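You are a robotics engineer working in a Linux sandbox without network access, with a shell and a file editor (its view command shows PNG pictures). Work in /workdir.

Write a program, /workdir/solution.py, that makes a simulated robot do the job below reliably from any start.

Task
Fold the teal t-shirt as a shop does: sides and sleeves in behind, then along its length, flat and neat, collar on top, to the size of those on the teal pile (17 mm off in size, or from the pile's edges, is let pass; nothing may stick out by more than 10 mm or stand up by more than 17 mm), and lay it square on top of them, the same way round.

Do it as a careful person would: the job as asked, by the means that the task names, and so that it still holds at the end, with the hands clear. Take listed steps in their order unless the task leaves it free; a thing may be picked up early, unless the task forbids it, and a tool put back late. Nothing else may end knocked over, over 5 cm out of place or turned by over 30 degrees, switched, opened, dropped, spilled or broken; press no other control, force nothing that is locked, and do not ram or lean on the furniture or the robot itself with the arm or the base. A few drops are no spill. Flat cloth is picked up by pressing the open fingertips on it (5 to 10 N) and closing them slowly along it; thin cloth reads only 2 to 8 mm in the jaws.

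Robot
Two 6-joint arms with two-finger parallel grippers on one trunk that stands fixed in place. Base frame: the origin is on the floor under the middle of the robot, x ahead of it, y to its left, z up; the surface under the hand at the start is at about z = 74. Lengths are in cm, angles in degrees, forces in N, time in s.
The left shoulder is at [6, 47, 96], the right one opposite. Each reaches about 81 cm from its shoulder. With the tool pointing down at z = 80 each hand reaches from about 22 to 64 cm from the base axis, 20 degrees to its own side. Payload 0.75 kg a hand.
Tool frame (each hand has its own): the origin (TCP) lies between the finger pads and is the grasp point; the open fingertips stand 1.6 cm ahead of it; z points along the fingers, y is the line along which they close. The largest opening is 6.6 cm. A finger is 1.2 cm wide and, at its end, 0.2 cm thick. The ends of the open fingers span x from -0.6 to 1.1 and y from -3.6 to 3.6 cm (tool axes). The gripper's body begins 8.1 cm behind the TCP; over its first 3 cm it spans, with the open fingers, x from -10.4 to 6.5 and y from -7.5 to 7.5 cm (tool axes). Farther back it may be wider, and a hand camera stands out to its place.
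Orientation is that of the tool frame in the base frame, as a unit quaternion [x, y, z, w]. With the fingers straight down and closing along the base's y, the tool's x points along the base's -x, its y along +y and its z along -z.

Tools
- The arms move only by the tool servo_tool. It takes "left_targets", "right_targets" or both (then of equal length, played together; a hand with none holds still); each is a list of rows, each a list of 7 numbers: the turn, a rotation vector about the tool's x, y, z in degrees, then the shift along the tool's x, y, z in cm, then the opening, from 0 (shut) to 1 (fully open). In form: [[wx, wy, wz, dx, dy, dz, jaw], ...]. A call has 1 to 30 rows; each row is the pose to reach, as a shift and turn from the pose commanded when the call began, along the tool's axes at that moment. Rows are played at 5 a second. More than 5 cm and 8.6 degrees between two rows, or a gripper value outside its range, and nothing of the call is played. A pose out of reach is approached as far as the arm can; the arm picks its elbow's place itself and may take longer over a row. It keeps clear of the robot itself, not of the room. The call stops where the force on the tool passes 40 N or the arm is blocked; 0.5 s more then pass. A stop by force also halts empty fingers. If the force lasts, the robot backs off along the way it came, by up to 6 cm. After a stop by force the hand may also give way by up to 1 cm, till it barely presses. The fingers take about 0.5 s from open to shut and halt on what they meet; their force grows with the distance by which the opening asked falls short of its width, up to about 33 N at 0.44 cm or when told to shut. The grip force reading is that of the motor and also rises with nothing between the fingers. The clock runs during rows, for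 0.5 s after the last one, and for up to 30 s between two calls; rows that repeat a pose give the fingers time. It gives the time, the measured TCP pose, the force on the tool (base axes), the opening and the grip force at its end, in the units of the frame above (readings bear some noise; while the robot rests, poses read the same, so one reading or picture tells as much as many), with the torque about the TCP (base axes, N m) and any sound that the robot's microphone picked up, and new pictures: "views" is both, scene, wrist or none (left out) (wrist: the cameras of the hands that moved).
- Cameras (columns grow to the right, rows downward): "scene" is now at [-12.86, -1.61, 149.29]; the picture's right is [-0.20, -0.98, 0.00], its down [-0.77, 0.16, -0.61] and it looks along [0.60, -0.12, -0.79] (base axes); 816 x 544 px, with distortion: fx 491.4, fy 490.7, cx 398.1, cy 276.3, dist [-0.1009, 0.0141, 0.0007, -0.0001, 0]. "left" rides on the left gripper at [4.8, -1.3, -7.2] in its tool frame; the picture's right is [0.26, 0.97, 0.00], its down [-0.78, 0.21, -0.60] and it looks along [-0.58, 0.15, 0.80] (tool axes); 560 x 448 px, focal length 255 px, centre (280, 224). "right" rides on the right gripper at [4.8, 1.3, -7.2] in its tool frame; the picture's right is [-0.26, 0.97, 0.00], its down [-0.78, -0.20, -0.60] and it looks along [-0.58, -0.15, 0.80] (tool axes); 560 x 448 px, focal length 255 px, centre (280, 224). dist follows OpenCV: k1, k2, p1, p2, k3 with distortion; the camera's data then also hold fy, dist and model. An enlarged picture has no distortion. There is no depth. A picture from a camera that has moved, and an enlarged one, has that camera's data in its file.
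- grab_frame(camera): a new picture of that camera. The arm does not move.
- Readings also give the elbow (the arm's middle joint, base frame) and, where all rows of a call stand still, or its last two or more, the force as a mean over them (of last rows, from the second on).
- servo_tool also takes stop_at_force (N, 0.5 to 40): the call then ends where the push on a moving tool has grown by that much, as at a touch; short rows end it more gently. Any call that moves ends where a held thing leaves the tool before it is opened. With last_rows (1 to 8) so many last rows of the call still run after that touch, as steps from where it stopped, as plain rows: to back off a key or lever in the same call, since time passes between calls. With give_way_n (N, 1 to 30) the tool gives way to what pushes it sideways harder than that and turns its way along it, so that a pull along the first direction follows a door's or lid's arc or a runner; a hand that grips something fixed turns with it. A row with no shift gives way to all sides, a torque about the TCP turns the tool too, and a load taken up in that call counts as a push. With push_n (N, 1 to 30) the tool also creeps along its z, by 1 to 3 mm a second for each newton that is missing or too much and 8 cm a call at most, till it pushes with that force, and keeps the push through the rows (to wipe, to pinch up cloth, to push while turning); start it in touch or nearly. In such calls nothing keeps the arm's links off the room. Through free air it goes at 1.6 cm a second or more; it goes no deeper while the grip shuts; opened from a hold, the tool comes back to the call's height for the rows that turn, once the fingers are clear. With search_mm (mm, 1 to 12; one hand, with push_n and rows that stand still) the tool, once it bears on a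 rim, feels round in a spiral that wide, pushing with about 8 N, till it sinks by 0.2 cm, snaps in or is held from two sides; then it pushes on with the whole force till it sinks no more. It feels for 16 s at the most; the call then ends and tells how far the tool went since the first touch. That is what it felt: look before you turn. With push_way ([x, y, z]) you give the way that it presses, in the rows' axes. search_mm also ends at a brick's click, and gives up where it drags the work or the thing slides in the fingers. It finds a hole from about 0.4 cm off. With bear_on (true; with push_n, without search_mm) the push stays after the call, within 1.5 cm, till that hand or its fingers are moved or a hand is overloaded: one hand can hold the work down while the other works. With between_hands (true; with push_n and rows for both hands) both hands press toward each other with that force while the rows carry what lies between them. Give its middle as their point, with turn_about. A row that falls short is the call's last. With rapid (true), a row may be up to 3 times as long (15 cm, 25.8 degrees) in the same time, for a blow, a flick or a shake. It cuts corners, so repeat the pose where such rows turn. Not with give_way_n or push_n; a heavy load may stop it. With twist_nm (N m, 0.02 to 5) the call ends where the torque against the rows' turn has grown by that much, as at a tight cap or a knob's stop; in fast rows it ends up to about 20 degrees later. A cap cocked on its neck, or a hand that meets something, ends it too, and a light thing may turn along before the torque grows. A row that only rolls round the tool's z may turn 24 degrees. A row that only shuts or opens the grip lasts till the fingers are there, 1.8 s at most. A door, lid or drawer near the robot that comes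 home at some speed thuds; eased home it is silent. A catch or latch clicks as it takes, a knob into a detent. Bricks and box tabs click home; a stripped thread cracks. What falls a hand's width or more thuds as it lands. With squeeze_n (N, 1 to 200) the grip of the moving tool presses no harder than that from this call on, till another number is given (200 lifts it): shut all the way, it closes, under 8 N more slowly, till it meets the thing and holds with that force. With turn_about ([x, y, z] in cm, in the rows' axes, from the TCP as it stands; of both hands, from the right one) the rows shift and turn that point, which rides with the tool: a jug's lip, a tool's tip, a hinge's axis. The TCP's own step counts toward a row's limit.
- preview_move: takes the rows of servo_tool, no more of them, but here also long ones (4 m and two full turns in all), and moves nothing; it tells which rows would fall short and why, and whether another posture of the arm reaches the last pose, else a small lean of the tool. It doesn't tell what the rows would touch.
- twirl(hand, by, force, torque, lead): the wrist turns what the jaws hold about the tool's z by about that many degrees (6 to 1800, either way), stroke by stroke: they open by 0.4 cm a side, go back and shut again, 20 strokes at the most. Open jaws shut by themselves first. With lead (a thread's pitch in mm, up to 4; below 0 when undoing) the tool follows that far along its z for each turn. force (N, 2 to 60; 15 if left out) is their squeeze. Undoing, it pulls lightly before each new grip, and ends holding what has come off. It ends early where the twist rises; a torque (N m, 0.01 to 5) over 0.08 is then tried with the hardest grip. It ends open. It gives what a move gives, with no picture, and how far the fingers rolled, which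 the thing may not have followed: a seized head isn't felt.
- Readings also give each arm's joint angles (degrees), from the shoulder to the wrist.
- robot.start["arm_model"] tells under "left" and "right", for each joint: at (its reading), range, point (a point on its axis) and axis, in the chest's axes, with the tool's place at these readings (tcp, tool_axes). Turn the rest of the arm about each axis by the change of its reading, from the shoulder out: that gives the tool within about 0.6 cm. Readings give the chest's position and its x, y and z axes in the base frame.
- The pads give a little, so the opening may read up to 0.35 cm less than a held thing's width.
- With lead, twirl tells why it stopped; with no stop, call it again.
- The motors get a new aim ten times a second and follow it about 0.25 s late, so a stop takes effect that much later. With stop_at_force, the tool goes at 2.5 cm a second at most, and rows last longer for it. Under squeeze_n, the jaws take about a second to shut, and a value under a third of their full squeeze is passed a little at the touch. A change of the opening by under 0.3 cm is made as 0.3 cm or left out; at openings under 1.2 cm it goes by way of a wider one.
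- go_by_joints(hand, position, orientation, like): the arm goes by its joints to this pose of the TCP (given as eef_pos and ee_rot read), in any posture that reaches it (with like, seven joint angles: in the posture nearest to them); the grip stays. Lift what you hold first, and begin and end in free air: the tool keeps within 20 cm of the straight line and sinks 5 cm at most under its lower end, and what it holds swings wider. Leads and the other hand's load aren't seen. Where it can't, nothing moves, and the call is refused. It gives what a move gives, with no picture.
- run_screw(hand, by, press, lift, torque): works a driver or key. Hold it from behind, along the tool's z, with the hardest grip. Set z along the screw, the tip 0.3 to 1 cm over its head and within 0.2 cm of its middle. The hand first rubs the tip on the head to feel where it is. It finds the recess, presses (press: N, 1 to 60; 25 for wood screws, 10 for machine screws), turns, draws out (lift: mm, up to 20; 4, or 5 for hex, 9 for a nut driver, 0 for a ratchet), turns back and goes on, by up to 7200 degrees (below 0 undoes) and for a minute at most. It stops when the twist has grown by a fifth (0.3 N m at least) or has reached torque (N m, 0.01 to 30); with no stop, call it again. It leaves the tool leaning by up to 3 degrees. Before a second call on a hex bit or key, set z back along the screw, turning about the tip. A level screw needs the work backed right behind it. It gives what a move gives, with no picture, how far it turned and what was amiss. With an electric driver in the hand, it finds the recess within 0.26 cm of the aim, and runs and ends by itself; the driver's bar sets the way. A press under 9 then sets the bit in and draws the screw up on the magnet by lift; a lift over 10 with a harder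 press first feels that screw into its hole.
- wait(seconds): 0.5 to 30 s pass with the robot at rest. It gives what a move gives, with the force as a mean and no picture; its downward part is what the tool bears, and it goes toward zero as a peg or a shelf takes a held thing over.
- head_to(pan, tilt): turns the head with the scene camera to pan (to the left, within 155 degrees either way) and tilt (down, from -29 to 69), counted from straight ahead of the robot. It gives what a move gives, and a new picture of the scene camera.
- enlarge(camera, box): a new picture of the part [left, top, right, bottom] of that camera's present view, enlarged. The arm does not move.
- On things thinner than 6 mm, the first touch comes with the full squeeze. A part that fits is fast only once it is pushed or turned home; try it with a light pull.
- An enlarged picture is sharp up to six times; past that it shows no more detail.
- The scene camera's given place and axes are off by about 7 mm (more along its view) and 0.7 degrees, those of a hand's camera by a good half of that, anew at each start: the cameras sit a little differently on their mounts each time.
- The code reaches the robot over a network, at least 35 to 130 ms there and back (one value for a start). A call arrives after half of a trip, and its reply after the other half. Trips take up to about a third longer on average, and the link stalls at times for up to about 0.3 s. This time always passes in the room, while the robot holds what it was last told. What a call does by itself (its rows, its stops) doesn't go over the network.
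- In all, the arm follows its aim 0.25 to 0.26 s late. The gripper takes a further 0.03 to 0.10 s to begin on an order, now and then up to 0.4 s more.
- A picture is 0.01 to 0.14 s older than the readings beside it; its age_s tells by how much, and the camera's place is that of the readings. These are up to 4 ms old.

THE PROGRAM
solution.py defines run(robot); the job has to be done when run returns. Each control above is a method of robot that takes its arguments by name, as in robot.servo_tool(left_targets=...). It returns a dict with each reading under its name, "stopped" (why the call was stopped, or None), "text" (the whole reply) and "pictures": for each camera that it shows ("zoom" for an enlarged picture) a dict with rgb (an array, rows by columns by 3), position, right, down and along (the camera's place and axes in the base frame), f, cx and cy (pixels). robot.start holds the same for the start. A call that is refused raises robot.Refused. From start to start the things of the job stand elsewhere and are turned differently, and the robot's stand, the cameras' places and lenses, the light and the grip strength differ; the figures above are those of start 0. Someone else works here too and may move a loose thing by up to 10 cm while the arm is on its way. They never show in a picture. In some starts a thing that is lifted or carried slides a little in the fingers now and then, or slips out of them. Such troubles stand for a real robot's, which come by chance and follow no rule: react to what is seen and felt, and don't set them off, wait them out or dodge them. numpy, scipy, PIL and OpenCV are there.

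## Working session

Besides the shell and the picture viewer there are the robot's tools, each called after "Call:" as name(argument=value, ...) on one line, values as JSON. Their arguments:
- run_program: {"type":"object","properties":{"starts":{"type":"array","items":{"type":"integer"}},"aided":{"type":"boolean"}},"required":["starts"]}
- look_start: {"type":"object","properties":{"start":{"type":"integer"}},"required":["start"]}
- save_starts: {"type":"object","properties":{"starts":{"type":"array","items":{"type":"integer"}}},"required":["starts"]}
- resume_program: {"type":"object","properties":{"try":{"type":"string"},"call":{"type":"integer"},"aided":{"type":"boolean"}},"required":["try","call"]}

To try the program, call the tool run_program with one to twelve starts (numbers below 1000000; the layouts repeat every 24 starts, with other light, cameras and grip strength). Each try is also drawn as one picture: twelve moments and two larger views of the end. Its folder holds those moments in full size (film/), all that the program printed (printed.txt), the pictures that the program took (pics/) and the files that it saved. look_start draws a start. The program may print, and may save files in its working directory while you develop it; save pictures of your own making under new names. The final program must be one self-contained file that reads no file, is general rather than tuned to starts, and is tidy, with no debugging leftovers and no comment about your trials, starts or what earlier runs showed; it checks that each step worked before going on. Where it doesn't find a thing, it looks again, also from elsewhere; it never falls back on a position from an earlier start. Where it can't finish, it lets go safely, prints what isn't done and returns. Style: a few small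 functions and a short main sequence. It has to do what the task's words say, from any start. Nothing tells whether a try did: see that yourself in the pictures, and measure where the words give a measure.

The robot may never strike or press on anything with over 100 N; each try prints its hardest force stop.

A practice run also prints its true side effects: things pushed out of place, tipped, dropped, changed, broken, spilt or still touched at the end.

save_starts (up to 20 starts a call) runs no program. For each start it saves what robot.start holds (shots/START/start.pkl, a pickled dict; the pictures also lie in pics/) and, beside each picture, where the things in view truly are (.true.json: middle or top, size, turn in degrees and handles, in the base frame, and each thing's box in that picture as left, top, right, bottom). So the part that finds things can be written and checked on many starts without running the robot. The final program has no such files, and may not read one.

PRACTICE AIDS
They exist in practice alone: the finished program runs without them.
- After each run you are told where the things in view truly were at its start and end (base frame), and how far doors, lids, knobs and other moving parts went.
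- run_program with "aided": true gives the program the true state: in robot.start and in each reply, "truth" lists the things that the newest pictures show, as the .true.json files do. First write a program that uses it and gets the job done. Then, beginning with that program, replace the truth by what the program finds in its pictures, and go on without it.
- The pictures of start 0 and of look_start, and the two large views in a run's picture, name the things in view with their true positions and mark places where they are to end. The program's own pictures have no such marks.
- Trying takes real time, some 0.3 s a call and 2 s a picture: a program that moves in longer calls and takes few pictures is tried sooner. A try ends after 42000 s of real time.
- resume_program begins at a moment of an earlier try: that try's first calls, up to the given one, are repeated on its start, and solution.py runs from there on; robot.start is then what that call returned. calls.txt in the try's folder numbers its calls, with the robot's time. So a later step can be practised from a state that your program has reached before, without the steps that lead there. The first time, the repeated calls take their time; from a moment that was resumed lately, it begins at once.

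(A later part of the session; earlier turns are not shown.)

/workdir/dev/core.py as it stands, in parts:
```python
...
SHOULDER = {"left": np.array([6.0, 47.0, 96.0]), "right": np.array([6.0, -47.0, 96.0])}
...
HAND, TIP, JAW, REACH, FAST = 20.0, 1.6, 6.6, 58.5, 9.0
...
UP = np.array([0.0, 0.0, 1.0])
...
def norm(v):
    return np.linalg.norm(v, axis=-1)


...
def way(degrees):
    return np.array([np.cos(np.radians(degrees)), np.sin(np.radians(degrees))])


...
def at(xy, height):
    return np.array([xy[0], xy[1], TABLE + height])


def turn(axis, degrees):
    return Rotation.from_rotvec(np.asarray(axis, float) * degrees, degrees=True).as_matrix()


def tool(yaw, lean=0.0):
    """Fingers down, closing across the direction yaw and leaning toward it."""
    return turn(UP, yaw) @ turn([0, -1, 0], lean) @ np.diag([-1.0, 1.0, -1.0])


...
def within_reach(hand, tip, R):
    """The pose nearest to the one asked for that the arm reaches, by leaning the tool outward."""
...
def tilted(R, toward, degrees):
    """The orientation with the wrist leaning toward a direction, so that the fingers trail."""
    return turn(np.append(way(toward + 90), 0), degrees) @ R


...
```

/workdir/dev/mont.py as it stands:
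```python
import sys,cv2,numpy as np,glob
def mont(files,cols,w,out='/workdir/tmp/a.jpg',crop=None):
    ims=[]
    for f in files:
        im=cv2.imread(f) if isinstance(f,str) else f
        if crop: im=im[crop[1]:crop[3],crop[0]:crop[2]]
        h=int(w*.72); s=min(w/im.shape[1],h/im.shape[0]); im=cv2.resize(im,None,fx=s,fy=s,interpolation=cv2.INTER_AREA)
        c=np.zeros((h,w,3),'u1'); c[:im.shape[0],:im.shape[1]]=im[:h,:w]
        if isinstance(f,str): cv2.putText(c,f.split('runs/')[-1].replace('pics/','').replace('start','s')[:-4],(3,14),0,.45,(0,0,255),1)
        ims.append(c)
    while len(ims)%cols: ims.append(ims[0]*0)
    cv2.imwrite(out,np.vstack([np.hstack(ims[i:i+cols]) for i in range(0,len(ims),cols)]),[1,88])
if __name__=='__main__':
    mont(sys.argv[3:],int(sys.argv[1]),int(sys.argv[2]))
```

View /workdir/tmp/a.jpg

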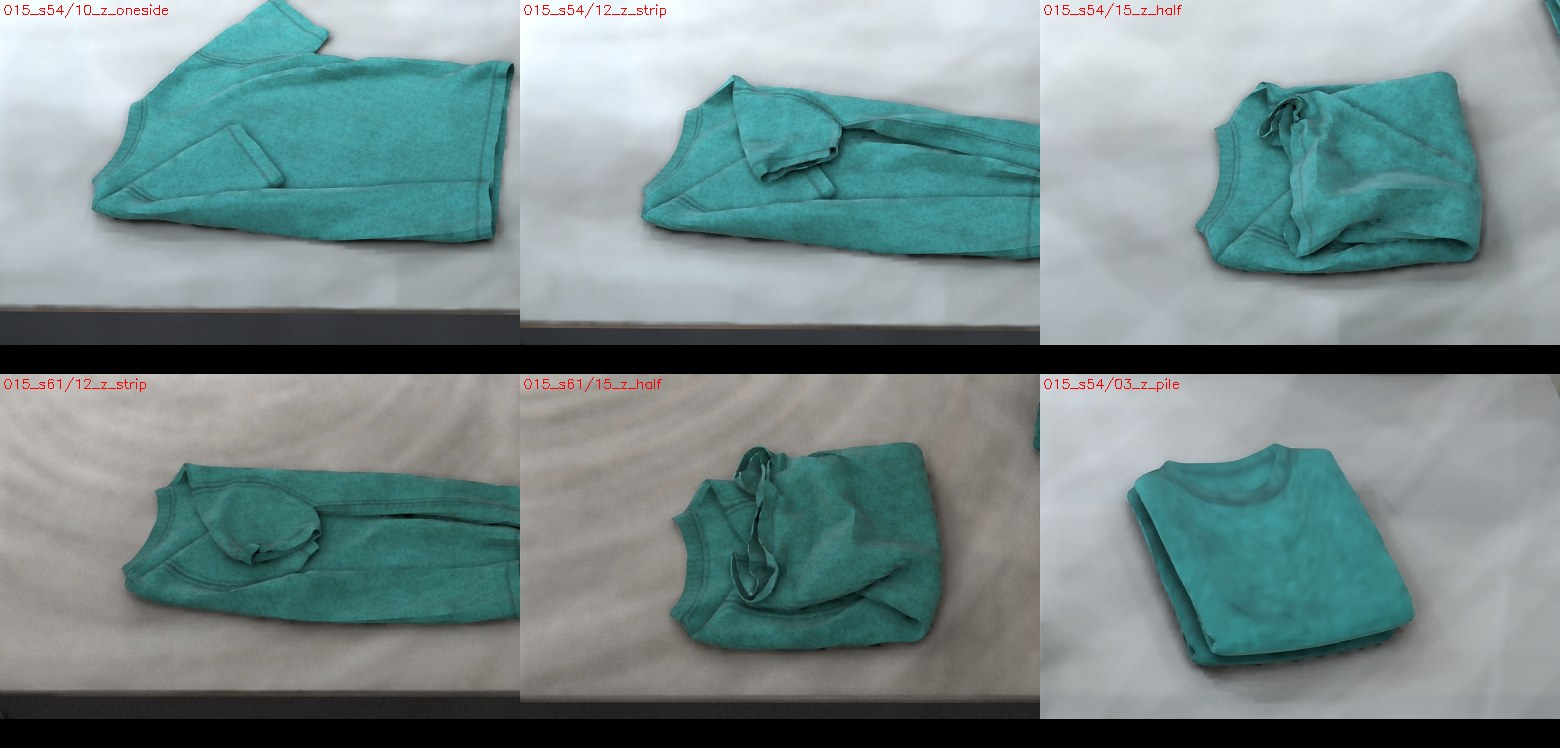

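```bash
cd /workdir; cat solution.py; cat runs/017_start0/log.txt | cut -c1-170 | tail -32; grep -l "PILE MOVED" runs/*/log.txt; cat tmp/p3.py; sed -n 106,163p runs/015_start61/log.txt | cut -c1-260
```

```text
import sys; sys.path.insert(0,'/workdir/dev')
from hooks import *
from core import *
from hooks import log, dump
def piles(rep): return sorted([t for t in rep.get('truth',[]) if 'folded' in t['name']],key=lambda t:t['centre'][2])
def show(eye,c,tag):
    p=eye.picture([at(c+[a,b],z) for a in(-16,16) for b in(-18,18) for z in (0,6)]); ts=piles(eye.reply); log(tag,[(t['centre'],t['yaw']) for t in ts],[t['name'] for t in eye.reply['truth']]); dump(tag,p['rgb']); return ts
def run(robot):
    arms=Arms(robot); arms.park('left','right'); eye=Eye(robot)
    t=piles(robot.start)[-1]; log(t); c=np.array(t['centre'][:2]); h=t['yaw']+90; show(eye,c,'start')
    for d,half,dist in ((h-90,9.45,10),(h+90,9.45,10)):
        a=c-(half+3)*way(d); b=c+(dist-half)*way(d)
        R=tool(d if abs(wrap(d-bearing('right',a)))<150 else d+180)
        arms.move({'right':[(at(a,15),R,1),(at(a,1.3),R,1)]},step=6)
        arms.move({'right':[(at(b,1.3),R,1)]},step=2.5,views='both')
        arms.move({'right':[(at(b-2*way(d),1.3),R,1),(at(b-2*way(d),14),R,1)]}); arms.park('right')
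        c=c+dist*way(d); ts=show(eye,c,'pushed')
        if ts: c=np.array(ts[-1]['centre'][:2])
  t=2.2 | l [24. 64. 38.] e[-0.4 -0.3 -0.7] lean0 F[-3 -1 -3] o6.59 g0 | r [ 24. -64.  38.] e[-0.1  0.4 -0.1] lean0 F[-2  3 -4] o6.59 g0
[12] {'name': 'folded teal t-shirt', 'centre': [39.9, -35.2, 77.1], 'size': [18.9, 22.9, 2.1], 'yaw': -103.0, 'tilt': 0, 'foot_top_z': [76.1, 78.2]}
[13] start [] ['teal t-shirt', 'brown carton right bottom flap', 'brown carton right wall', 'brown carton back bottom flap']
[13] dump 01_start
  t=6.7 | r [ 42.7 -23.1   1.3] e[0.2 0.3 0.6] lean0 F[1 0 1] o6.59 g0
  t=8.5 | r [ 39.8 -35.7   1.3] e[-0.1  0.6 -0.4] lean0 F[4 4 0] o6.59 g0
  t=9.9 | r [ 40.2 -33.8  14. ] e[-0.6 -0.1 -1. ] lean0 F[ 0  0 -2] o6.59 g0
  t=11.8 | r [ 24. -64.  38.] e[ 0.2  0.1 -0.7] lean0 F[-2  2 -4] o6.59 g0
[39] pushed [([38.5, -45.1, 75.0], -107.0), ([37.3, -45.4, 77.1], -105.0)] ['teal t-shirt', 'folded teal t-shirt', 'brown carton right bottom flap', 'folded teal t-shirt'
[39] dump 02_pushed
  t=15.1 | r [ 34.5 -57.5   1.3] e[0.3 0.2 0.5] lean0 F[ 2 -1  2] o6.59 g0
  t=16.9 | r [ 37.4 -44.9   1.3] e[-0.1  0.1  0.2] lean0 F[-4 -1  0] o6.59 g0
  t=18.3 | r [ 37.  -46.8  14. ] e[-0.7  0.2 -0.9] lean0 F[ 0  1 -3] o6.59 g0
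  t=20.7 | r [ 24. -64.  38.] e[-0.2  0.1 -0.3] lean0 F[-2  3 -4] o6.59 g0
[73] pushed [] ['teal t-shirt', 'brown carton right bottom flap', 'brown carton right wall']
[73] dump 03_pushed
import sys; sys.path.insert(0,'/workdir/dev'); from core import *
np.set_printoptions(suppress=True,precision=1,linewidth=200)
L="0 (39.9,-35.2,-13) 1 (39.6,-25.3,7) 2 (39.5,-22.3,-6) 3 (48.8,-43,-21) 4 (46.4,-31.4,1) 5 (41.8,-29.6,-23) 6 (56.6,-19.8,14) 7 (37,-35.1,3) 8 (40.5,-30.1,-18) 9 (43,-29.7,31) 10 (52.2,-20.1,-14) 11 (39.5,-34.3,26) 12 (49,-25.5,-12) 13 (55.5,-23.8,-12) 14 (44.9,-25.2,-14) 15 (54.7,-14.6,-28) 16 (40.8,-31.3,6) 17 (47.5,-25.6,-14) 18 (52.2,-17.7,-12) 19 (43.9,-29.7,-11) 20 (41,-39.8,1) 21 (42.4,-45.6,-28) 22 (52.6,-20.5,31) 23 (41.6,-23.8,-30)".split()
S=Frame((42,-18),5)
for k,v in zip(L[::2],L[1::2]):
    v=eval(v); home=Frame(v[:2],v[2]); p=home; s=f'{k} {v}'
    for goal,tol in ((S,(2,10)),(home,(2,10))):
        for n in range(7):
            if norm(p.origin-goal.origin)<tol[0] and abs(wrap(p.heading-goal.heading))<tol[1]: break
            path,p=plan_push(p,goal); R=path[1][1]; d=unit(path[3][0]-path[1][0]); lean=np.degrees(np.arcsin(R[:,2]@d))
            jump=max(np.degrees(Rotation.from_matrix(a[1].T@b[1]).magnitude()) for a,b in zip(path,path[1:]))
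            s+=f' > ({p.origin[0]:.0f},{p.origin[1]:.0f},{p.heading:.0f} l{lean:.0f} j{jump:.0f})'
        s+=' |'
    print(s)
[4176] dump 12_z_strip
  t=171.1 | r [31.4 -0.3  8.5] e[ 0.1 -0.1  0.1] lean14 F[-2 -5  1] o4.80 g0 | l [45.4 -1.8  8.7] e[0.5 0.  4.2] lean24 F[-5 10 -2] o4.80 g0 left hand out of reach, approached as far as the arm can: row 15 (row 15: the arm would meet the other arm; short by 3.
  t=172.1 | r [31.4 -0.3  2.3] e[0.2 0.2 2.9] lean14 F[0 0 0] o4.80 g0 | l [45.4 -1.8  2.5] e[ 0.4 -0.   4.2] lean24 F[-2  4  2] o4.80 g0 left hand out of reach, approached as far as the arm can: row 2 (row 2: the arm would meet the other arm; short by 0.5 cm 
  t=172.9 | r [31.4 -0.3  0. ] e[0.2 0.3 4.3] lean14 F[2 1 2] o4.80 g0 | l [45.4 -1.8  0. ] e[ 0.3 -0.   5.5] lean24 F[ 0 -2  2] o4.80 g0 left hand out of reach, approached as far as the arm can: row 1 (row 1: the arm would meet the other arm; short by 1.1 cm 
  t=173.7 | r [31.6 -0.   3.7] e[-0.1  0.   0.1] lean15 F[0 2 2] o4.80 g0 | l [45.7 -1.8  4.9] e[-0.1  0.1  0. ] lean25 F[ 0 -2  3] o4.80 g0
  t=174.4 | r [31.6 -0.   3.2] e[-0.1  0.   0.1] lean15 F[1 2 2] o4.80 g0 | l [45.7 -1.8  4.3] e[-0.1  0.1 -0. ] lean25 F[ 1 -2  2] o4.80 g0 the left forearm leant on something, up to 5 N
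  t=175.9 | r [31.6  3.2  3.2] e[ 0.4 -0.9 -0.6] lean15 F[ -3 -10   1] o0.00 g24 | l [46.4  1.8  4.2] e[-0.7  0.8 -2.4] lean25 F[ 5 -6 -2] o0.00 g26 the left forearm leant on something, up to 8 N
  t=177.1 | r [31.5  2.1  2.9] e[-0.3 -0.4 -1.9] lean15 F[3 5 0] o0.00 g24 | l [45.5  0.6  3.1] e[-0.6  0.6 -1.2] lean25 F[-2  4  0] o0.00 g26 the right wrist leant on something, up to 9 N
[4238] MISS {'right': 0.0, 'left': 0.0}
  t=178.9 | r [31.5  2.1  7.9] e[-0.5 -1.1 -3.1] lean15 F[-1 -1 -4] o3.01 g0 | l [45.5  0.6  8.1] e[-0.7  0.8 -3. ] lean25 F[-1  2 -2] o3.01 g0 the right wrist leant on something, up to 5 N
  t=179.7 | r [ 24. -64.  38.] e[  7.2  65.3 -30.3] lean0 F[ 0 -1 -3] o6.59 g0 | l [24. 64. 38.] e[ 21.  -62.8 -28.3] lean0 F[ 0  0 -3] o6.59 g0 right hand out of reach, approached as far as the arm can: row 1 (row 1: the arm would meet the other arm; short by
  t=190.1 | r [31.4  0.4  8.5] e[-0.3 -0.1 -0.7] lean14 F[-1 -4  1] o4.80 g0 | l [45.3 -1.   8.7] e[-0.5  0.2 -0.7] lean20 F[-6  9  1] o4.80 g0
  t=191.3 | r [31.4  0.4  2.3] e[-0.3 -0.1 -0.5] lean14 F[2 2 2] o4.80 g0 | l [45.3 -1.   2.5] e[-0.4  0.  -0.2] lean20 F[ 0 -2  2] o4.80 g0
  t=192.2 | r [31.7  0.5  0.5] e[-0.5 -0.3 -0.1] lean14 F[-4 -6  6] o4.78 g0 | l [45.7 -1.   0.2] e[-0.6  0.2  0.2] lean20 F[-9 11 10] o4.74 g0
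  t=193.7 | r [31.7  3.8  0.5] e[ 0.2 -0.3  0. ] lean14 F[-3 -9  8] o0.42 g14 | l [46.7  2.6  0.1] e[-0.3 -0.6  0.3] lean20 F[  4 -10  10] o0.42 g16
  t=194.8 | r [31.6  2.8  2.9] e[-0.3 -0.5 -2.4] lean14 F[ 3  8 -2] o0.35 g33 | l [45.5  1.3  3. ] e[-0.6  1.  -2.6] lean20 F[0 0 1] o0.35 g33
  t=197.3 | r [ 30.5 -11.   20. ] e[-0.1  0.2 -1.7] lean14 F[ 3  5 -1] o0.35 g32 | l [ 44.7 -12.5  20. ] e[-0.2  0.6 -3.2] lean41 F[ 0  0 -1] o0.35 g33
[4496] dump 13_drawn
[4496] drawn area 506 top_z 94.8
[4496] collar -21.4538412995677 -23.38934020932895
  t=201.4 | r [32.2 13.5  2.3] e[-0.  -0.5 -0.7] lean24 F[ 0 -2  2] o0.35 g33 | l [46.4 12.1  2.3] e[-0.6 -0.  -1.4] lean0 F[ 6 -6  4] o0.35 g33
  t=202.2 | r [32.2 14.   2.3] e[-0.  -0.7 -0.7] lean25 F[-1 -6  4] o0.35 g33 | l [47.1 12.1  2.3] e[-0.6  0.2 -1.1] lean0 F[-5  4  0] o0.35 g33
  t=204.0 | r [32.5 18.   7.3] e[-0.3 -4.5 -5.7] lean35 F[-2 -6  3] o2.96 g0 | l [47.3 16.1  7.3] e[-0.8 -2.1 -6.6] lean0 F[ 6 -6  4] o2.98 g1 right hand out of reach, approached as far as the arm can: row 3 (row 3: the arm would meet the robot's body; short b
  t=207.9 | r [ 24. -64.  38.] e[-0.4  0.2 -1.5] lean0 F[-2  2 -4] o6.56 g0 | l [24. 64. 38.] e[-0.5  0.5 -0. ] lean0 F[-2 -2 -4] o6.58 g0
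[4784] dump 14_half
[4784] half area 441 top_z 78.5
[4784] edge -1 [ -9.7 -10.2 -10.6 -10.8 -11.1 -11. ]
[4784] edge 1 [11.8 11.5 10.8 10.2  9.7 10.3]
[4784] edge -1 [-10.5 -10.7 -10.6 -10.6 -10.6 -10.4]
[4784] edge 1 [10.9 10.7 10.3  9.8 10.8  9.8]
[4784] box [36.24 20.34] 94.67976993056476 23.283159212973878 20.846734993783624 [22.04 23.55]
[4787] dump 15_z_half
  t=212.7 | r [38.  -1.7  8.8] e[-0.2 -1.  -0.7] lean12 F[-4 -5  1] o6.16 g0
  t=213.9 | r [38.  -1.7  2.6] e[ 0.3 -0.4 -0.2] lean12 F[2 1 1] o6.16 g0
  t=214.9 | r [37.8 -1.3  0.5] e[ 0.2 -0.6  0.2] lean12 F[-4 -9 16] o6.21 g2
  t=216.1 | r [37.   2.8  0.2] e[ 0.7 -3.1  0.1] lean12 F[6 9 3] o1.73 g0 stops so far: 1, the hardest at 40 N stopped in row 3 (right hand): the force on the tool passed its limit at 40 N (the readings are from after the stop); the commanded pose is now the m
  t=217.6 | r [37.8  1.3  2.7] e[ 0.2 -0.9 -0.5] lean11 F[-2 -5 -2] o0.35 g28 stops so far: 1, the hardest at 40 N
[4891] over 0
  t=223.8 | r [ 67.8 -26.4  28.1] e[-0.4 -0.5  0.3] lean33 F[-10  -3  -4] o0.35 g27 stops so far: 1, the hardest at 40 N
  t=227.2 | r [ 48.2 -22.2   5.7] e[ 0.1 -0.7 -0.5] lean20 F[ 6  3 -2] o0.35 g27 stops so far: 1, the hardest at 40 N
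  t=228.0 | r [ 48.1 -21.6   5.7] e[-0.2 -0.9 -0.5] lean20 F[ 0 -3 -1] o0.35 g28 stops so far: 1, the hardest at 40 N
  t=229.8 | r [ 43.7 -20.6  10.7] e[-0.3 -0.7 -0.9] lean20 F[ 2  1 -2] o2.96 g0 stops so far: 1, the hardest at 40 N
  t=232.2 | r [ 24. -64.  38.] e[-0.4 -0.1 -0.2] lean0 F[-3  2 -4] o6.56 g0 stops so far: 1, the hardest at 40 N
[5222] dump 16_end
[5222] END (83.4, [[9.1, -15.7], [8.9, 1.0], [-4.6, 1.8], [-7.6, -18.1]], array([1.85, 0.64]))
[5224] dump 17_z_end
  t=236.4 | r [60.  -2.2  7. ] e[-0.3 -0.6 -1. ] lean33 F[-7 -8  0] o6.56 g0 stops so far: 1, the hardest at 40 N
  t=239.3 | r [ 24. -64.  38.] e[ 0.3  0.3 -0.2] lean0 F[-3  2 -4] o6.56 g0 stops so far: 1, the hardest at 40 N
```

```bash
cd /workdir; grep -h "top_z\|END" runs/013_start*/log.txt | grep -v "cigar\|held\|diag\|flip\|oneside" | cut -c1-140 | head -50; python3 dev/mont.py 4 400 $(ls runs/013_start*/*z_half.png runs/013_start*/*z_end.png 2>/dev/null | head -16)
```

```text
(no output)
```

View /workdir/tmp/a.jpg

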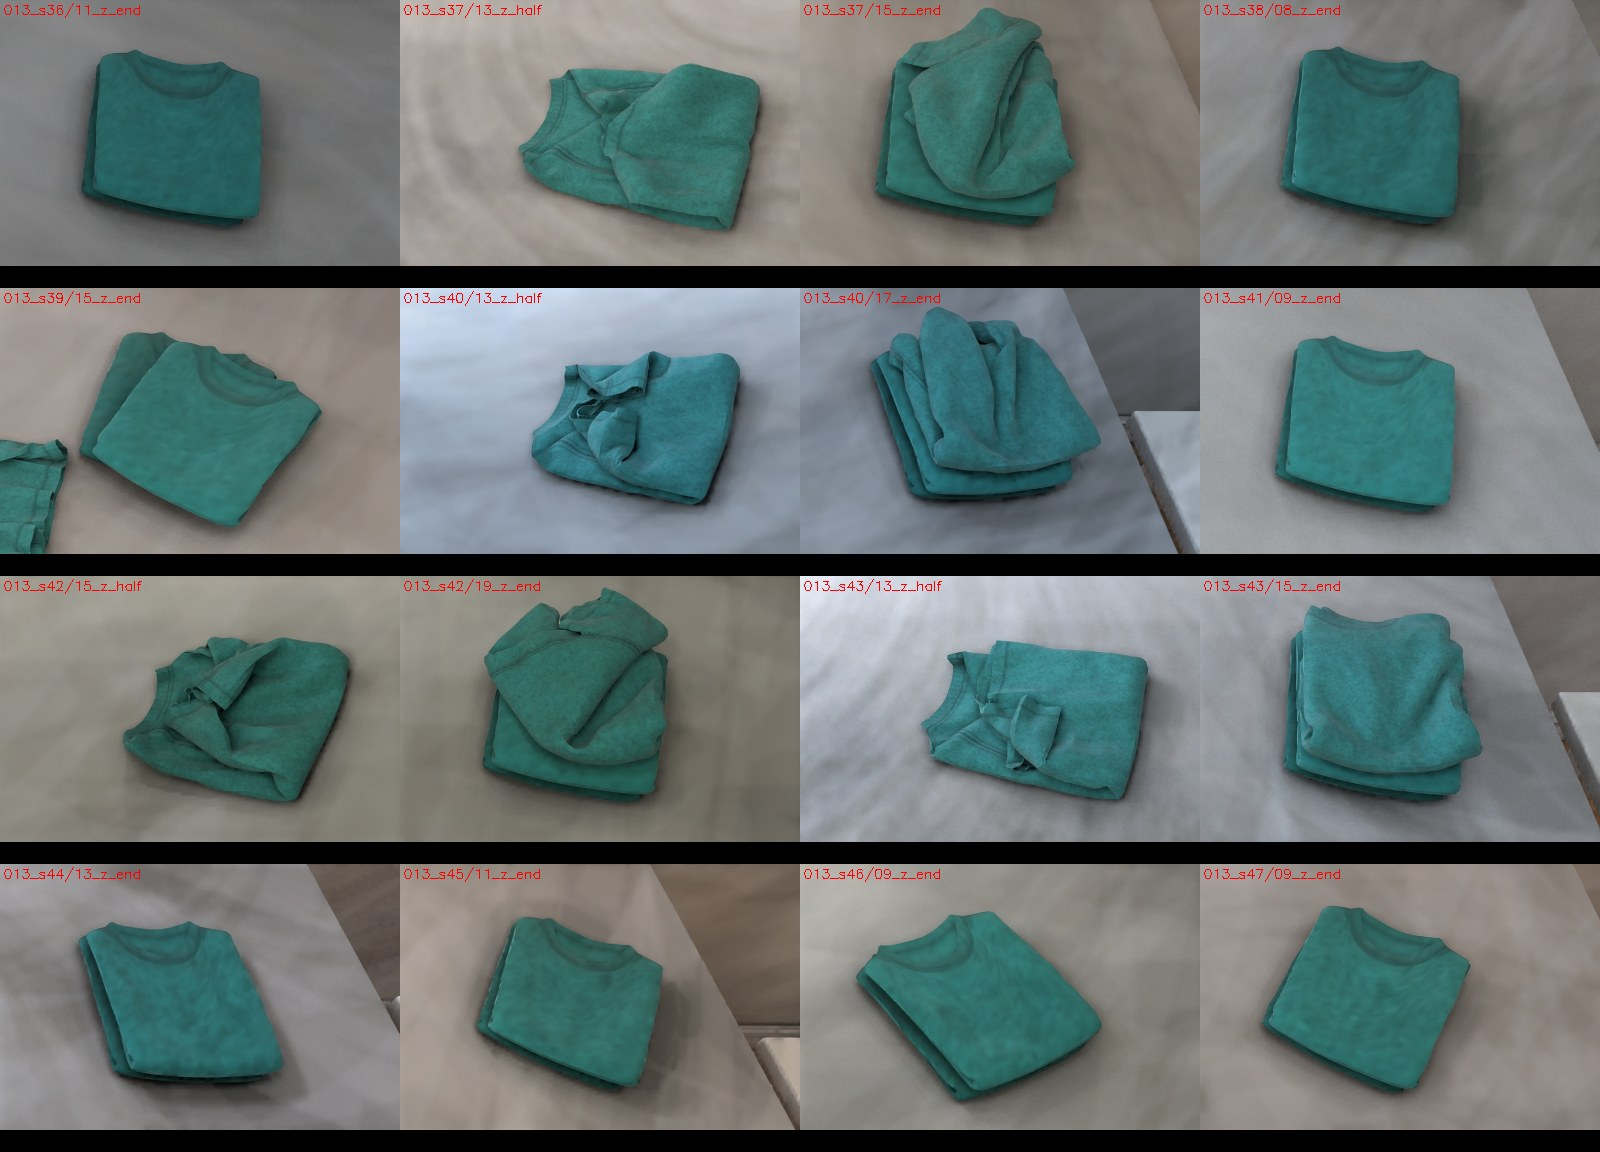

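```bash
cd /workdir; sed -n 107,121p runs/015_start54/log.txt | cut -c1-330; python3 - <<'E'
import pickle,numpy as np
np.set_printoptions(suppress=True,precision=2,linewidth=160)
s=pickle.load(open('shots/0/start.pkl','rb'))
for h in ('left','right'):
    m=s['arm_model'][h]
    print(h,{k:v for k,v in m.items() if k!='joints'} if isinstance(m,dict) else m)
    if isinstance(m,dict):
        for j in m.get('joints',[]): print(j)
E
```

```text
  t=175.5 | r [30.4  0.6  8.5] e[ 0.  -0.3 -0.4] lean14 F[1 1 2] o4.80 g0 | l [44.7 -1.9  8.7] e[-0.7  0.6 -1.2] lean20 F[-6 10  0] o4.80 g0
  t=176.8 | r [30.4  0.6  2.3] e[-0.1 -0.2 -0.3] lean14 F[0 2 2] o4.80 g0 | l [44.7 -1.9  2.5] e[-0.4  0.2 -0.6] lean20 F[ 1 -3  2] o4.80 g0
  t=177.8 | r [30.5  0.7  0.3] e[-0.2 -0.6  0.4] lean14 F[ 0 -4  3] o4.80 g0 | l [45.1 -2.   0.6] e[-0.4  0.1  0. ] lean20 F[-8 10  8] o4.82 g1 right hand out of reach, approached as far as the arm can: row 2 (row 2: the arm would meet the robot's body; short by 1.1 cm and 0.0 degrees)
  t=178.6 | r [30.2  0.2  0.2] e[0.  0.  0.5] lean13 F[-2 -4  1] o4.80 g0 right hand out of reach, approached as far as the arm can: row 1 (row 1: the arm would meet the robot's body; short by 0.5 cm and 0.0 degrees)
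  t=179.4 | r [30.2  0.2  0. ] e[0.  0.  0.6] lean13 F[-1 -4  2] o4.80 g0 right hand out of reach, approached as far as the arm can: row 1 (row 1: the arm would meet the robot's body; short by 0.6 cm and 0.0 degrees)
  t=180.9 | r [30.4  3.4  0.6] e[ 0.2 -0.2  0. ] lean13 F[-3 -8  2] o0.17 g33 | l [45.7  1.7  0.5] e[ 0.1 -0.7  0.1] lean20 F[ 4 -9 10] o0.60 g12
  t=182.4 | r [30.7  2.9  2.9] e[-0.2 -0.4 -2.1] lean13 F[ 3  7 -3] o0.17 g33 | l [45.   0.5  3. ] e[-0.1  0.7 -2.1] lean20 F[-2  3 -1] o0.40 g33
  t=184.9 | r [28.8 -9.9 20. ] e[-0.1  0.4 -1.5] lean11 F[3 6 0] o0.17 g33 | l [ 43.4 -12.4  20. ] e[ 0.2  0.8 -3.9] lean39 F[ 0  0 -2] o0.39 g33
[4462] dump 13_drawn
[4462] drawn area 554 top_z 93.5
[4462] collar -19.77128947215888 -23.612362192907504
  t=188.8 | r [32.4 16.7  2.3] e[ 0.1 -0.3  0.1] lean31 F[ -3 -10   3] o0.17 g33 | l [47.  14.3  2.3] e[-0.1 -0.1 -1.2] lean0 F[ 3 -4  2] o0.39 g33
  t=189.6 | r [32.3 17.   2.3] e[ 0.3 -0.5  0.1] lean32 F[ -2 -10   3] o0.17 g34 | l [47.  14.4  2.3] e[-0.2 -0.1 -1.3] lean0 F[ 4 -4  2] o0.39 g33 right hand out of reach, approached as far as the arm can: row 1 (row 1: the arm would meet the robot's body; short by 0.3 cm and 1.0 degrees)
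  t=191.9 | r [33.1 20.4  7.4] e[-0.5 -3.8 -5. ] lean43 F[ 0 -2  2] o2.96 g0 | l [47.4 18.2  6. ] e[-0.3 -1.7 -5.4] lean1 F[ 6 -5  3] o2.96 g1 right hand out of reach, approached as far as the arm can: row 3 (row 3: the arm would meet the robot's body; short by 1.9 cm and 6.0 degrees)
  t=195.8 | r [ 24. -64.  38.] e[-0.1  0.2 -0.8] lean0 F[-3  3 -4] o6.57 g0 | l [24. 64. 38.] e[-0.1  0.3 -0.1] lean0 F[-3 -3 -4] o6.57 g0
left {'at': [54.33, 28.7, 0.0, 66.86, 0.07, 85.31, 54.27], 'range': [[-175.0, 175.0], [-104.0, 70.0], [0.0, 0.0], [2.0, 178.0], [-175.0, 175.0], [-105.0, 126.0], [-175.0, 175.0]], 'point': [[6.0, 47.0, -4.81], [6.0, 47.0, 0.0], [6.0, 47.0, 0.0], [17.45, 31.05, 23.45], [29.05, 14.88, 21.52], [34.86, 6.8, 20.55], [34.75, 6.92, 10.07]], 'axis': [[0.0, 0.0, -1.0], [0.8124, 0.5831, 0.0], [0.0, 0.0, 0.0], [0.8124, 0.5831, 0.0], [-0.5804, 0.8086, 0.097], [0.8123, 0.5832, -0.0013], [0.0099, -0.0116, 0.9999]], 'slides': [False, False, False, False, False, False, False], 'tcp': [34.67, 7.03, 0.57], 'tool_axes': [[-1.0, 0.0, 0.0091], [0.0001, 0.9999, 0.0116], [-0.0091, 0.0116, -0.9999]]}
right {'at': [40.91, 8.67, 0.0, 80.9, -0.02, 91.09, 40.75], 'range': [[-175.0, 175.0], [-104.0, 70.0], [0.0, 0.0], [2.0, 178.0], [-175.0, 175.0], [-105.0, 126.0], [-175.0, 175.0]], 'point': [[6.0, -47.0, -4.8], [6.0, -47.0, 0.0], [6.0, -47.0, 0.0], [13.87, -40.18, 28.76], [28.98, -27.09, 28.91], [36.54, -20.54, 28.99], [36.45, -20.62, 18.51]], 'axis': [[0.0, 0.0, 1.0], [-0.6548, 0.7558, 0.0], [0.0, 0.0, 0.0], [-0.6548, 0.7558, 0.0], [0.7557, 0.6548, 0.0075], [-0.6548, 0.7558, -0.0003], [-0.0085, -0.0078, -0.9999]], 'slides': [False, False, False, False, False, False, False], 'tcp': [36.38, -20.69, 9.01], 'tool_axes': [[-1.0, -0.0019, 0.0077], [-0.002, 1.0, -0.0078], [-0.0077, -0.0078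, -0.9999]]}
```

```bash
cd /workdir
cat > dev/ik.py <<'E'
import numpy as np
from scipy.spatial.transform import Rotation as Ro
SH={'left':np.array([6,47,96.]),'right':np.array([6,-47,96.])}
L1,L2=30.6,30.05
def joints(h,tcp,R,prev=None):
    """returns j5,j6,j7 (deg), elbow, wrist; sign convention as for the right arm"""
    w=tcp-20*R[:,2]; d=w-SH[h]; b=np.arctan2(d[1],d[0]); r=np.hypot(d[0],d[1]); D=min(np.linalg.norm(d),L1+L2-1e-3)
    a=np.arctan2(d[2],r)+np.arccos((D*D+L1*L1-L2*L2)/(2*D*L1)); o=np.array([np.cos(b),np.sin(b),0])
    e=SH[h]+L1*(np.cos(a)*o+[0,0,np.sin(a)]); f=(w-e)/np.linalg.norm(w-e); y=np.array([-np.sin(b),np.cos(b),0]); x=np.cross(y,f)
    M=np.array([x,y,f])@R
    j5,j6,j7=Ro.from_matrix(M).as_euler('ZYZ',degrees=True)
    c=[np.array([j5,j6,j7]),np.array([j5+180,-j6,j7+180])]
    if prev is None: return c[0] if abs(j5)<=90 else (c[1]+180)%360-180,e,w
    c=[prev+(v-prev+180)%360-180 for v in c]
    return min(c,key=lambda v:np.abs(v-prev).sum()),e,w
def body(tcp,R):
    """sample points (with radii) of a hand"""
    P=[(0,y,-9.3,1.6) for y in np.linspace(-6,6,7)]+[(x,0,-11,2.4) for x in (-8,-6,-4)]+[(4.9,0,-8,1.7)]+[(0,0,z,3) for z in (-12,-15,-18,-20)]+[(0,0,z,1.2) for z in (-6,-3)]
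    P=np.array(P,float); return tcp+P[:,:3]@R.T,P[:,3]
def arm(h,tcp,R,e,w):
    p,r=body(tcp,R); t=np.linspace(0,1,8)[:,None]
    return np.vstack([p,e+(w-e)*t]),np.append(r,[3]*8)
E
python3 - <<'E'
import sys; sys.path.insert(0,'/workdir/dev')
import pickle,numpy as np,ik
from scipy.spatial.transform import Rotation as Ro
s=pickle.load(open('/workdir/shots/0/start.pkl','rb'))
for h in ('left','right'):
    print(ik.joints(h,np.array(s[h+'_eef_pos']),Ro.from_quat(s[h+'_ee_rot']).as_matrix()),s[h+'_joint angles'] if h+'_joint angles' in s else [k for k in s])
E
```

```text
(array([ 2.82752766e-02,  8.51526558e+01, -5.43585190e+01]), array([ 17.39417923,  31.11061578, 119.5384823 ]), array([ 34.81999168,   6.81001248, 116.56792011])) [54.3, 28.7, 0.0, 66.9, 0.1, 85.3, 54.3]
(array([-0.12139449, 90.99352082, 40.84069684]), array([ 13.82660583, -40.20678889, 124.7916051 ]), array([ 36.51983688, -20.50988416, 125.01900003])) [40.9, 8.7, 0.0, 80.9, 0.0, 91.1, 40.8]
```

```bash
cd /workdir; cat > tmp/k1.py <<'E'
import sys; sys.path.insert(0,'/workdir/dev')
from core import *; import ik
np.set_printoptions(suppress=True,precision=0,linewidth=160)
def hold(out,side,k,pitch,roll): return tilted(tool(out+k),out,90-pitch)@turn(UP,-side*roll)
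# M geometry: left near (side +1), right far (side -1)
def trace(keys,K,who):
    prev={h:None for h in SHOULDER}; last=None
    for a,b in zip(keys,keys[1:]):
        for t in np.linspace(0,1,4)[(a is not keys[0]):]:
            x,y,z,H,pitch,roll=np.array(a)*(1-t)+np.array(b)*t; s=f'{x:.0f},{y:.0f},{z:.0f} H{H:.0f} p{pitch:.0f} r{roll:.0f}'; B={}
            for h,side in who.items():
                out=H-90*side; p,R=within_reach(h,at(np.array([x,y])+7.3*way(out),z),hold(out,side,K[h],pitch,roll)); tcp=p-TIP*R[:,2]
                prev[h],e,w=ik.joints(h,tcp,R,prev[h]); B[h]=ik.arm(h,tcp,R,e,w); P,r=B[h]
                plate=(np.hypot(np.maximum(P[:,0]-19.3,0),np.maximum(P[:,2]-80,0))-r).min()
                s+=f' | {h[0]} {prev[h]} pl{plate:.1f} tb{(P[:,2]-r).min()-74:.1f}'
            print(s,'| gap',round((norm(B['left'][0][:,None]-B['right'][0])-B['left'][1][:,None]-B['right'][1]).min(),1))
print('M'); trace([(37,7,0,255,86,0),(40,12,20,255,80,0),(44,6,44,220,60,45),(50,-6,46,180,45,90),(28,-6,26,180,45,90),(47,-6,6,180,30,180)],{'left':90,'right':90},{'left':1,'right':-1})
print('U'); trace([(41,2,0,285,86,0),(39,8,20,285,80,0),(45,-5,28,322,60,45),(54,-18,27,360,40,90),(45,-18,17,360,40,110),(33,-18,6,360,30,180)],{'left':-90,'right':-90},{'left':-1,'right':1})
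E
python3 tmp/k1.py
```

```text
M
37,7,0 H255 p86 r0 | l [ 4. 43. 43.] pl4.5 tb3.4 | r [  4.  57. -24.] pl16.6 tb3.2 | gap 1.1
38,9,7 H255 p84 r0 | l [ 5. 48. 44.] pl10.3 tb10.0 | r [  6.  57. -24.] pl19.5 tb9.7 | gap 2.2
39,10,13 H255 p82 r0 | l [ 6. 56. 46.] pl15.7 tb16.7 | r [  9.  55. -24.] pl23.3 tb16.1 | gap 3.5
40,12,20 H255 p80 r0 | l [ 7. 64. 48.] pl21.4 tb23.3 | r [ 11.  50. -24.] pl27.5 tb22.3 | gap 5.0
41,10,28 H243 p73 r15 | l [ 8. 70. 47.] pl28.8 tb31.2 | r [20. 57.  0.] pl31.5 tb30.1 | gap 7.9
43,8,36 H232 p67 r30 | l [ 5. 75. 48.] pl36.7 tb39.0 | r [30. 61. 25.] pl34.2 tb37.2 | gap 11.8
44,6,44 H220 p60 r45 | l [-2. 83. 49.] pl41.8 tb46.8 | r [39. 62. 51.] pl36.3 tb42.2 | gap 15.3
46,2,45 H207 p55 r60 | l [-12.  84.  50.] pl39.9 tb45.9 | r [42. 71. 76.] pl37.0 tb42.9 | gap 16.3
48,-2,45 H193 p50 r75 | l [-25.  75.  50.] pl38.3 tb44.3 | r [43. 79. 99.] pl37.6 tb43.5 | gap 18.9
50,-6,46 H180 p45 r90 | l [-39.  61.  52.] pl36.8 tb42.7 | r [ 43.  84. 122.] pl38.2 tb44.1 | gap 19.7
43,-6,39 H180 p45 r90 | l [-34.  76.  49.] pl37.1 tb41.0 | r [ 40.  77. 115.] pl41.0 tb40.2 | gap 17.5
35,-6,33 H180 p45 r90 | l [-36.  56.  56.] pl32.3 tb34.3 | r [ 43.  62. 108.] pl31.5 tb33.5 | gap 17.5
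28,-6,26 H180 p45 r90 | l [-41.  39.  61.] pl23.2 tb27.6 | r [ 48.  47. 102.] pl22.4 tb26.9 | gap 17.5
34,-6,19 H180 p40 r120 | l [-63.  37.  60.] pl18.9 tb20.6 | r [ 67.  45. 104.] pl17.1 tb19.7 | gap 19.2
41,-6,13 H180 p35 r150 | l [-79.  40.  51.] pl18.2 tb13.1 | r [ 79.  49. 115.] pl15.5 tb13.1 | gap 19.7
47,-6,6 H180 p30 r180 | l [-86.  46.  31.] pl21.6 tb4.7 | r [ 84.  55. 136.] pl18.3 tb4.7 | gap 20.2
U
41,2,0 H285 p86 r0 | l [-4. 70. 31.] pl21.7 tb3.4 | r [ -3.  59. -43.] pl7.7 tb3.4 | gap 0.5
40,4,7 H285 p84 r0 | l [-5. 80. 33.] pl24.3 tb10.0 | r [ -5.  67. -41.] pl11.4 tb10.0 | gap 1.4
40,6,13 H285 p82 r0 | l [-7. 89. 34.] pl28.0 tb16.7 | r [ -6.  78. -39.] pl16.2 tb16.7 | gap 2.3
39,8,20 H285 p80 r0 | l [-8. 96. 34.] pl30.9 tb23.3 | r [ -8.  84. -38.] pl20.7 tb23.3 | gap 3.6
41,4,23 H297 p73 r15 | l [-17.  88.  37.] pl31.7 tb25.8 | r [-10.  73. -68.] pl24.1 tb25.9 | gap 5.8
43,-1,25 H310 p67 r30 | l [-26.  81.  40.] pl32.1 tb28.1 | r [  -7.   60. -102.] pl27.7 tb28.4 | gap 10.2
45,-5,28 H322 p60 r45 | l [-34.  73.  43.] pl32.2 tb30.3 | r [   5.   52. -144.] pl29.3 tb30.8 | gap 15.0
48,-9,28 H335 p53 r60 | l [-40.  63.  49.] pl31.1 tb28.5 | r [  26.   50. -197.] pl29.7 tb30.2 | gap 18.0
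51,-14,27 H347 p47 r75 | l [-45.  51.  56.] pl29.9 tb26.6 | r [  44.   61. -243.] pl33.1 tb28.8 | gap 19.0
54,-18,27 H360 p40 r90 | l [-50.  34.  66.] pl28.3 tb24.7 | r [  51.   79. -274.] pl37.6 tb26.6 | gap 19.8
51,-18,24 H360 p40 r97 | l [-46.  43.  70.] pl27.9 tb22.8 | r [  53.   73. -288.] pl33.7 tb23.3 | gap 19.6
48,-18,20 H360 p40 r103 | l [-43.  50.  75.] pl27.2 tb20.6 | r [  55.   68. -302.] pl29.0 tb20.1 | gap 19.4
45,-18,17 H360 p40 r110 | l [-45.  49.  84.] pl24.3 tb17.9 | r [  59.   63. -316.] pl24.3 tb16.9 | gap 19.2
41,-18,13 H360 p37 r133 | l [-60.  37. 125.] pl18.7 tb14.5 | r [  68.   59. -353.] pl18.7 tb13.8 | gap 19.6
37,-18,10 H360 p33 r157 | l [-82.  31. 170.] pl14.4 tb9.5 | r [  78.   58. -392.] pl14.5 tb9.5 | gap 19.9
33,-18,6 H360 p30 r180 | l [-107.   31.  218.] pl6.1 tb4.7 | r [  87.   60. -432.] pl8.3 tb4.7 | gap 20.2
```

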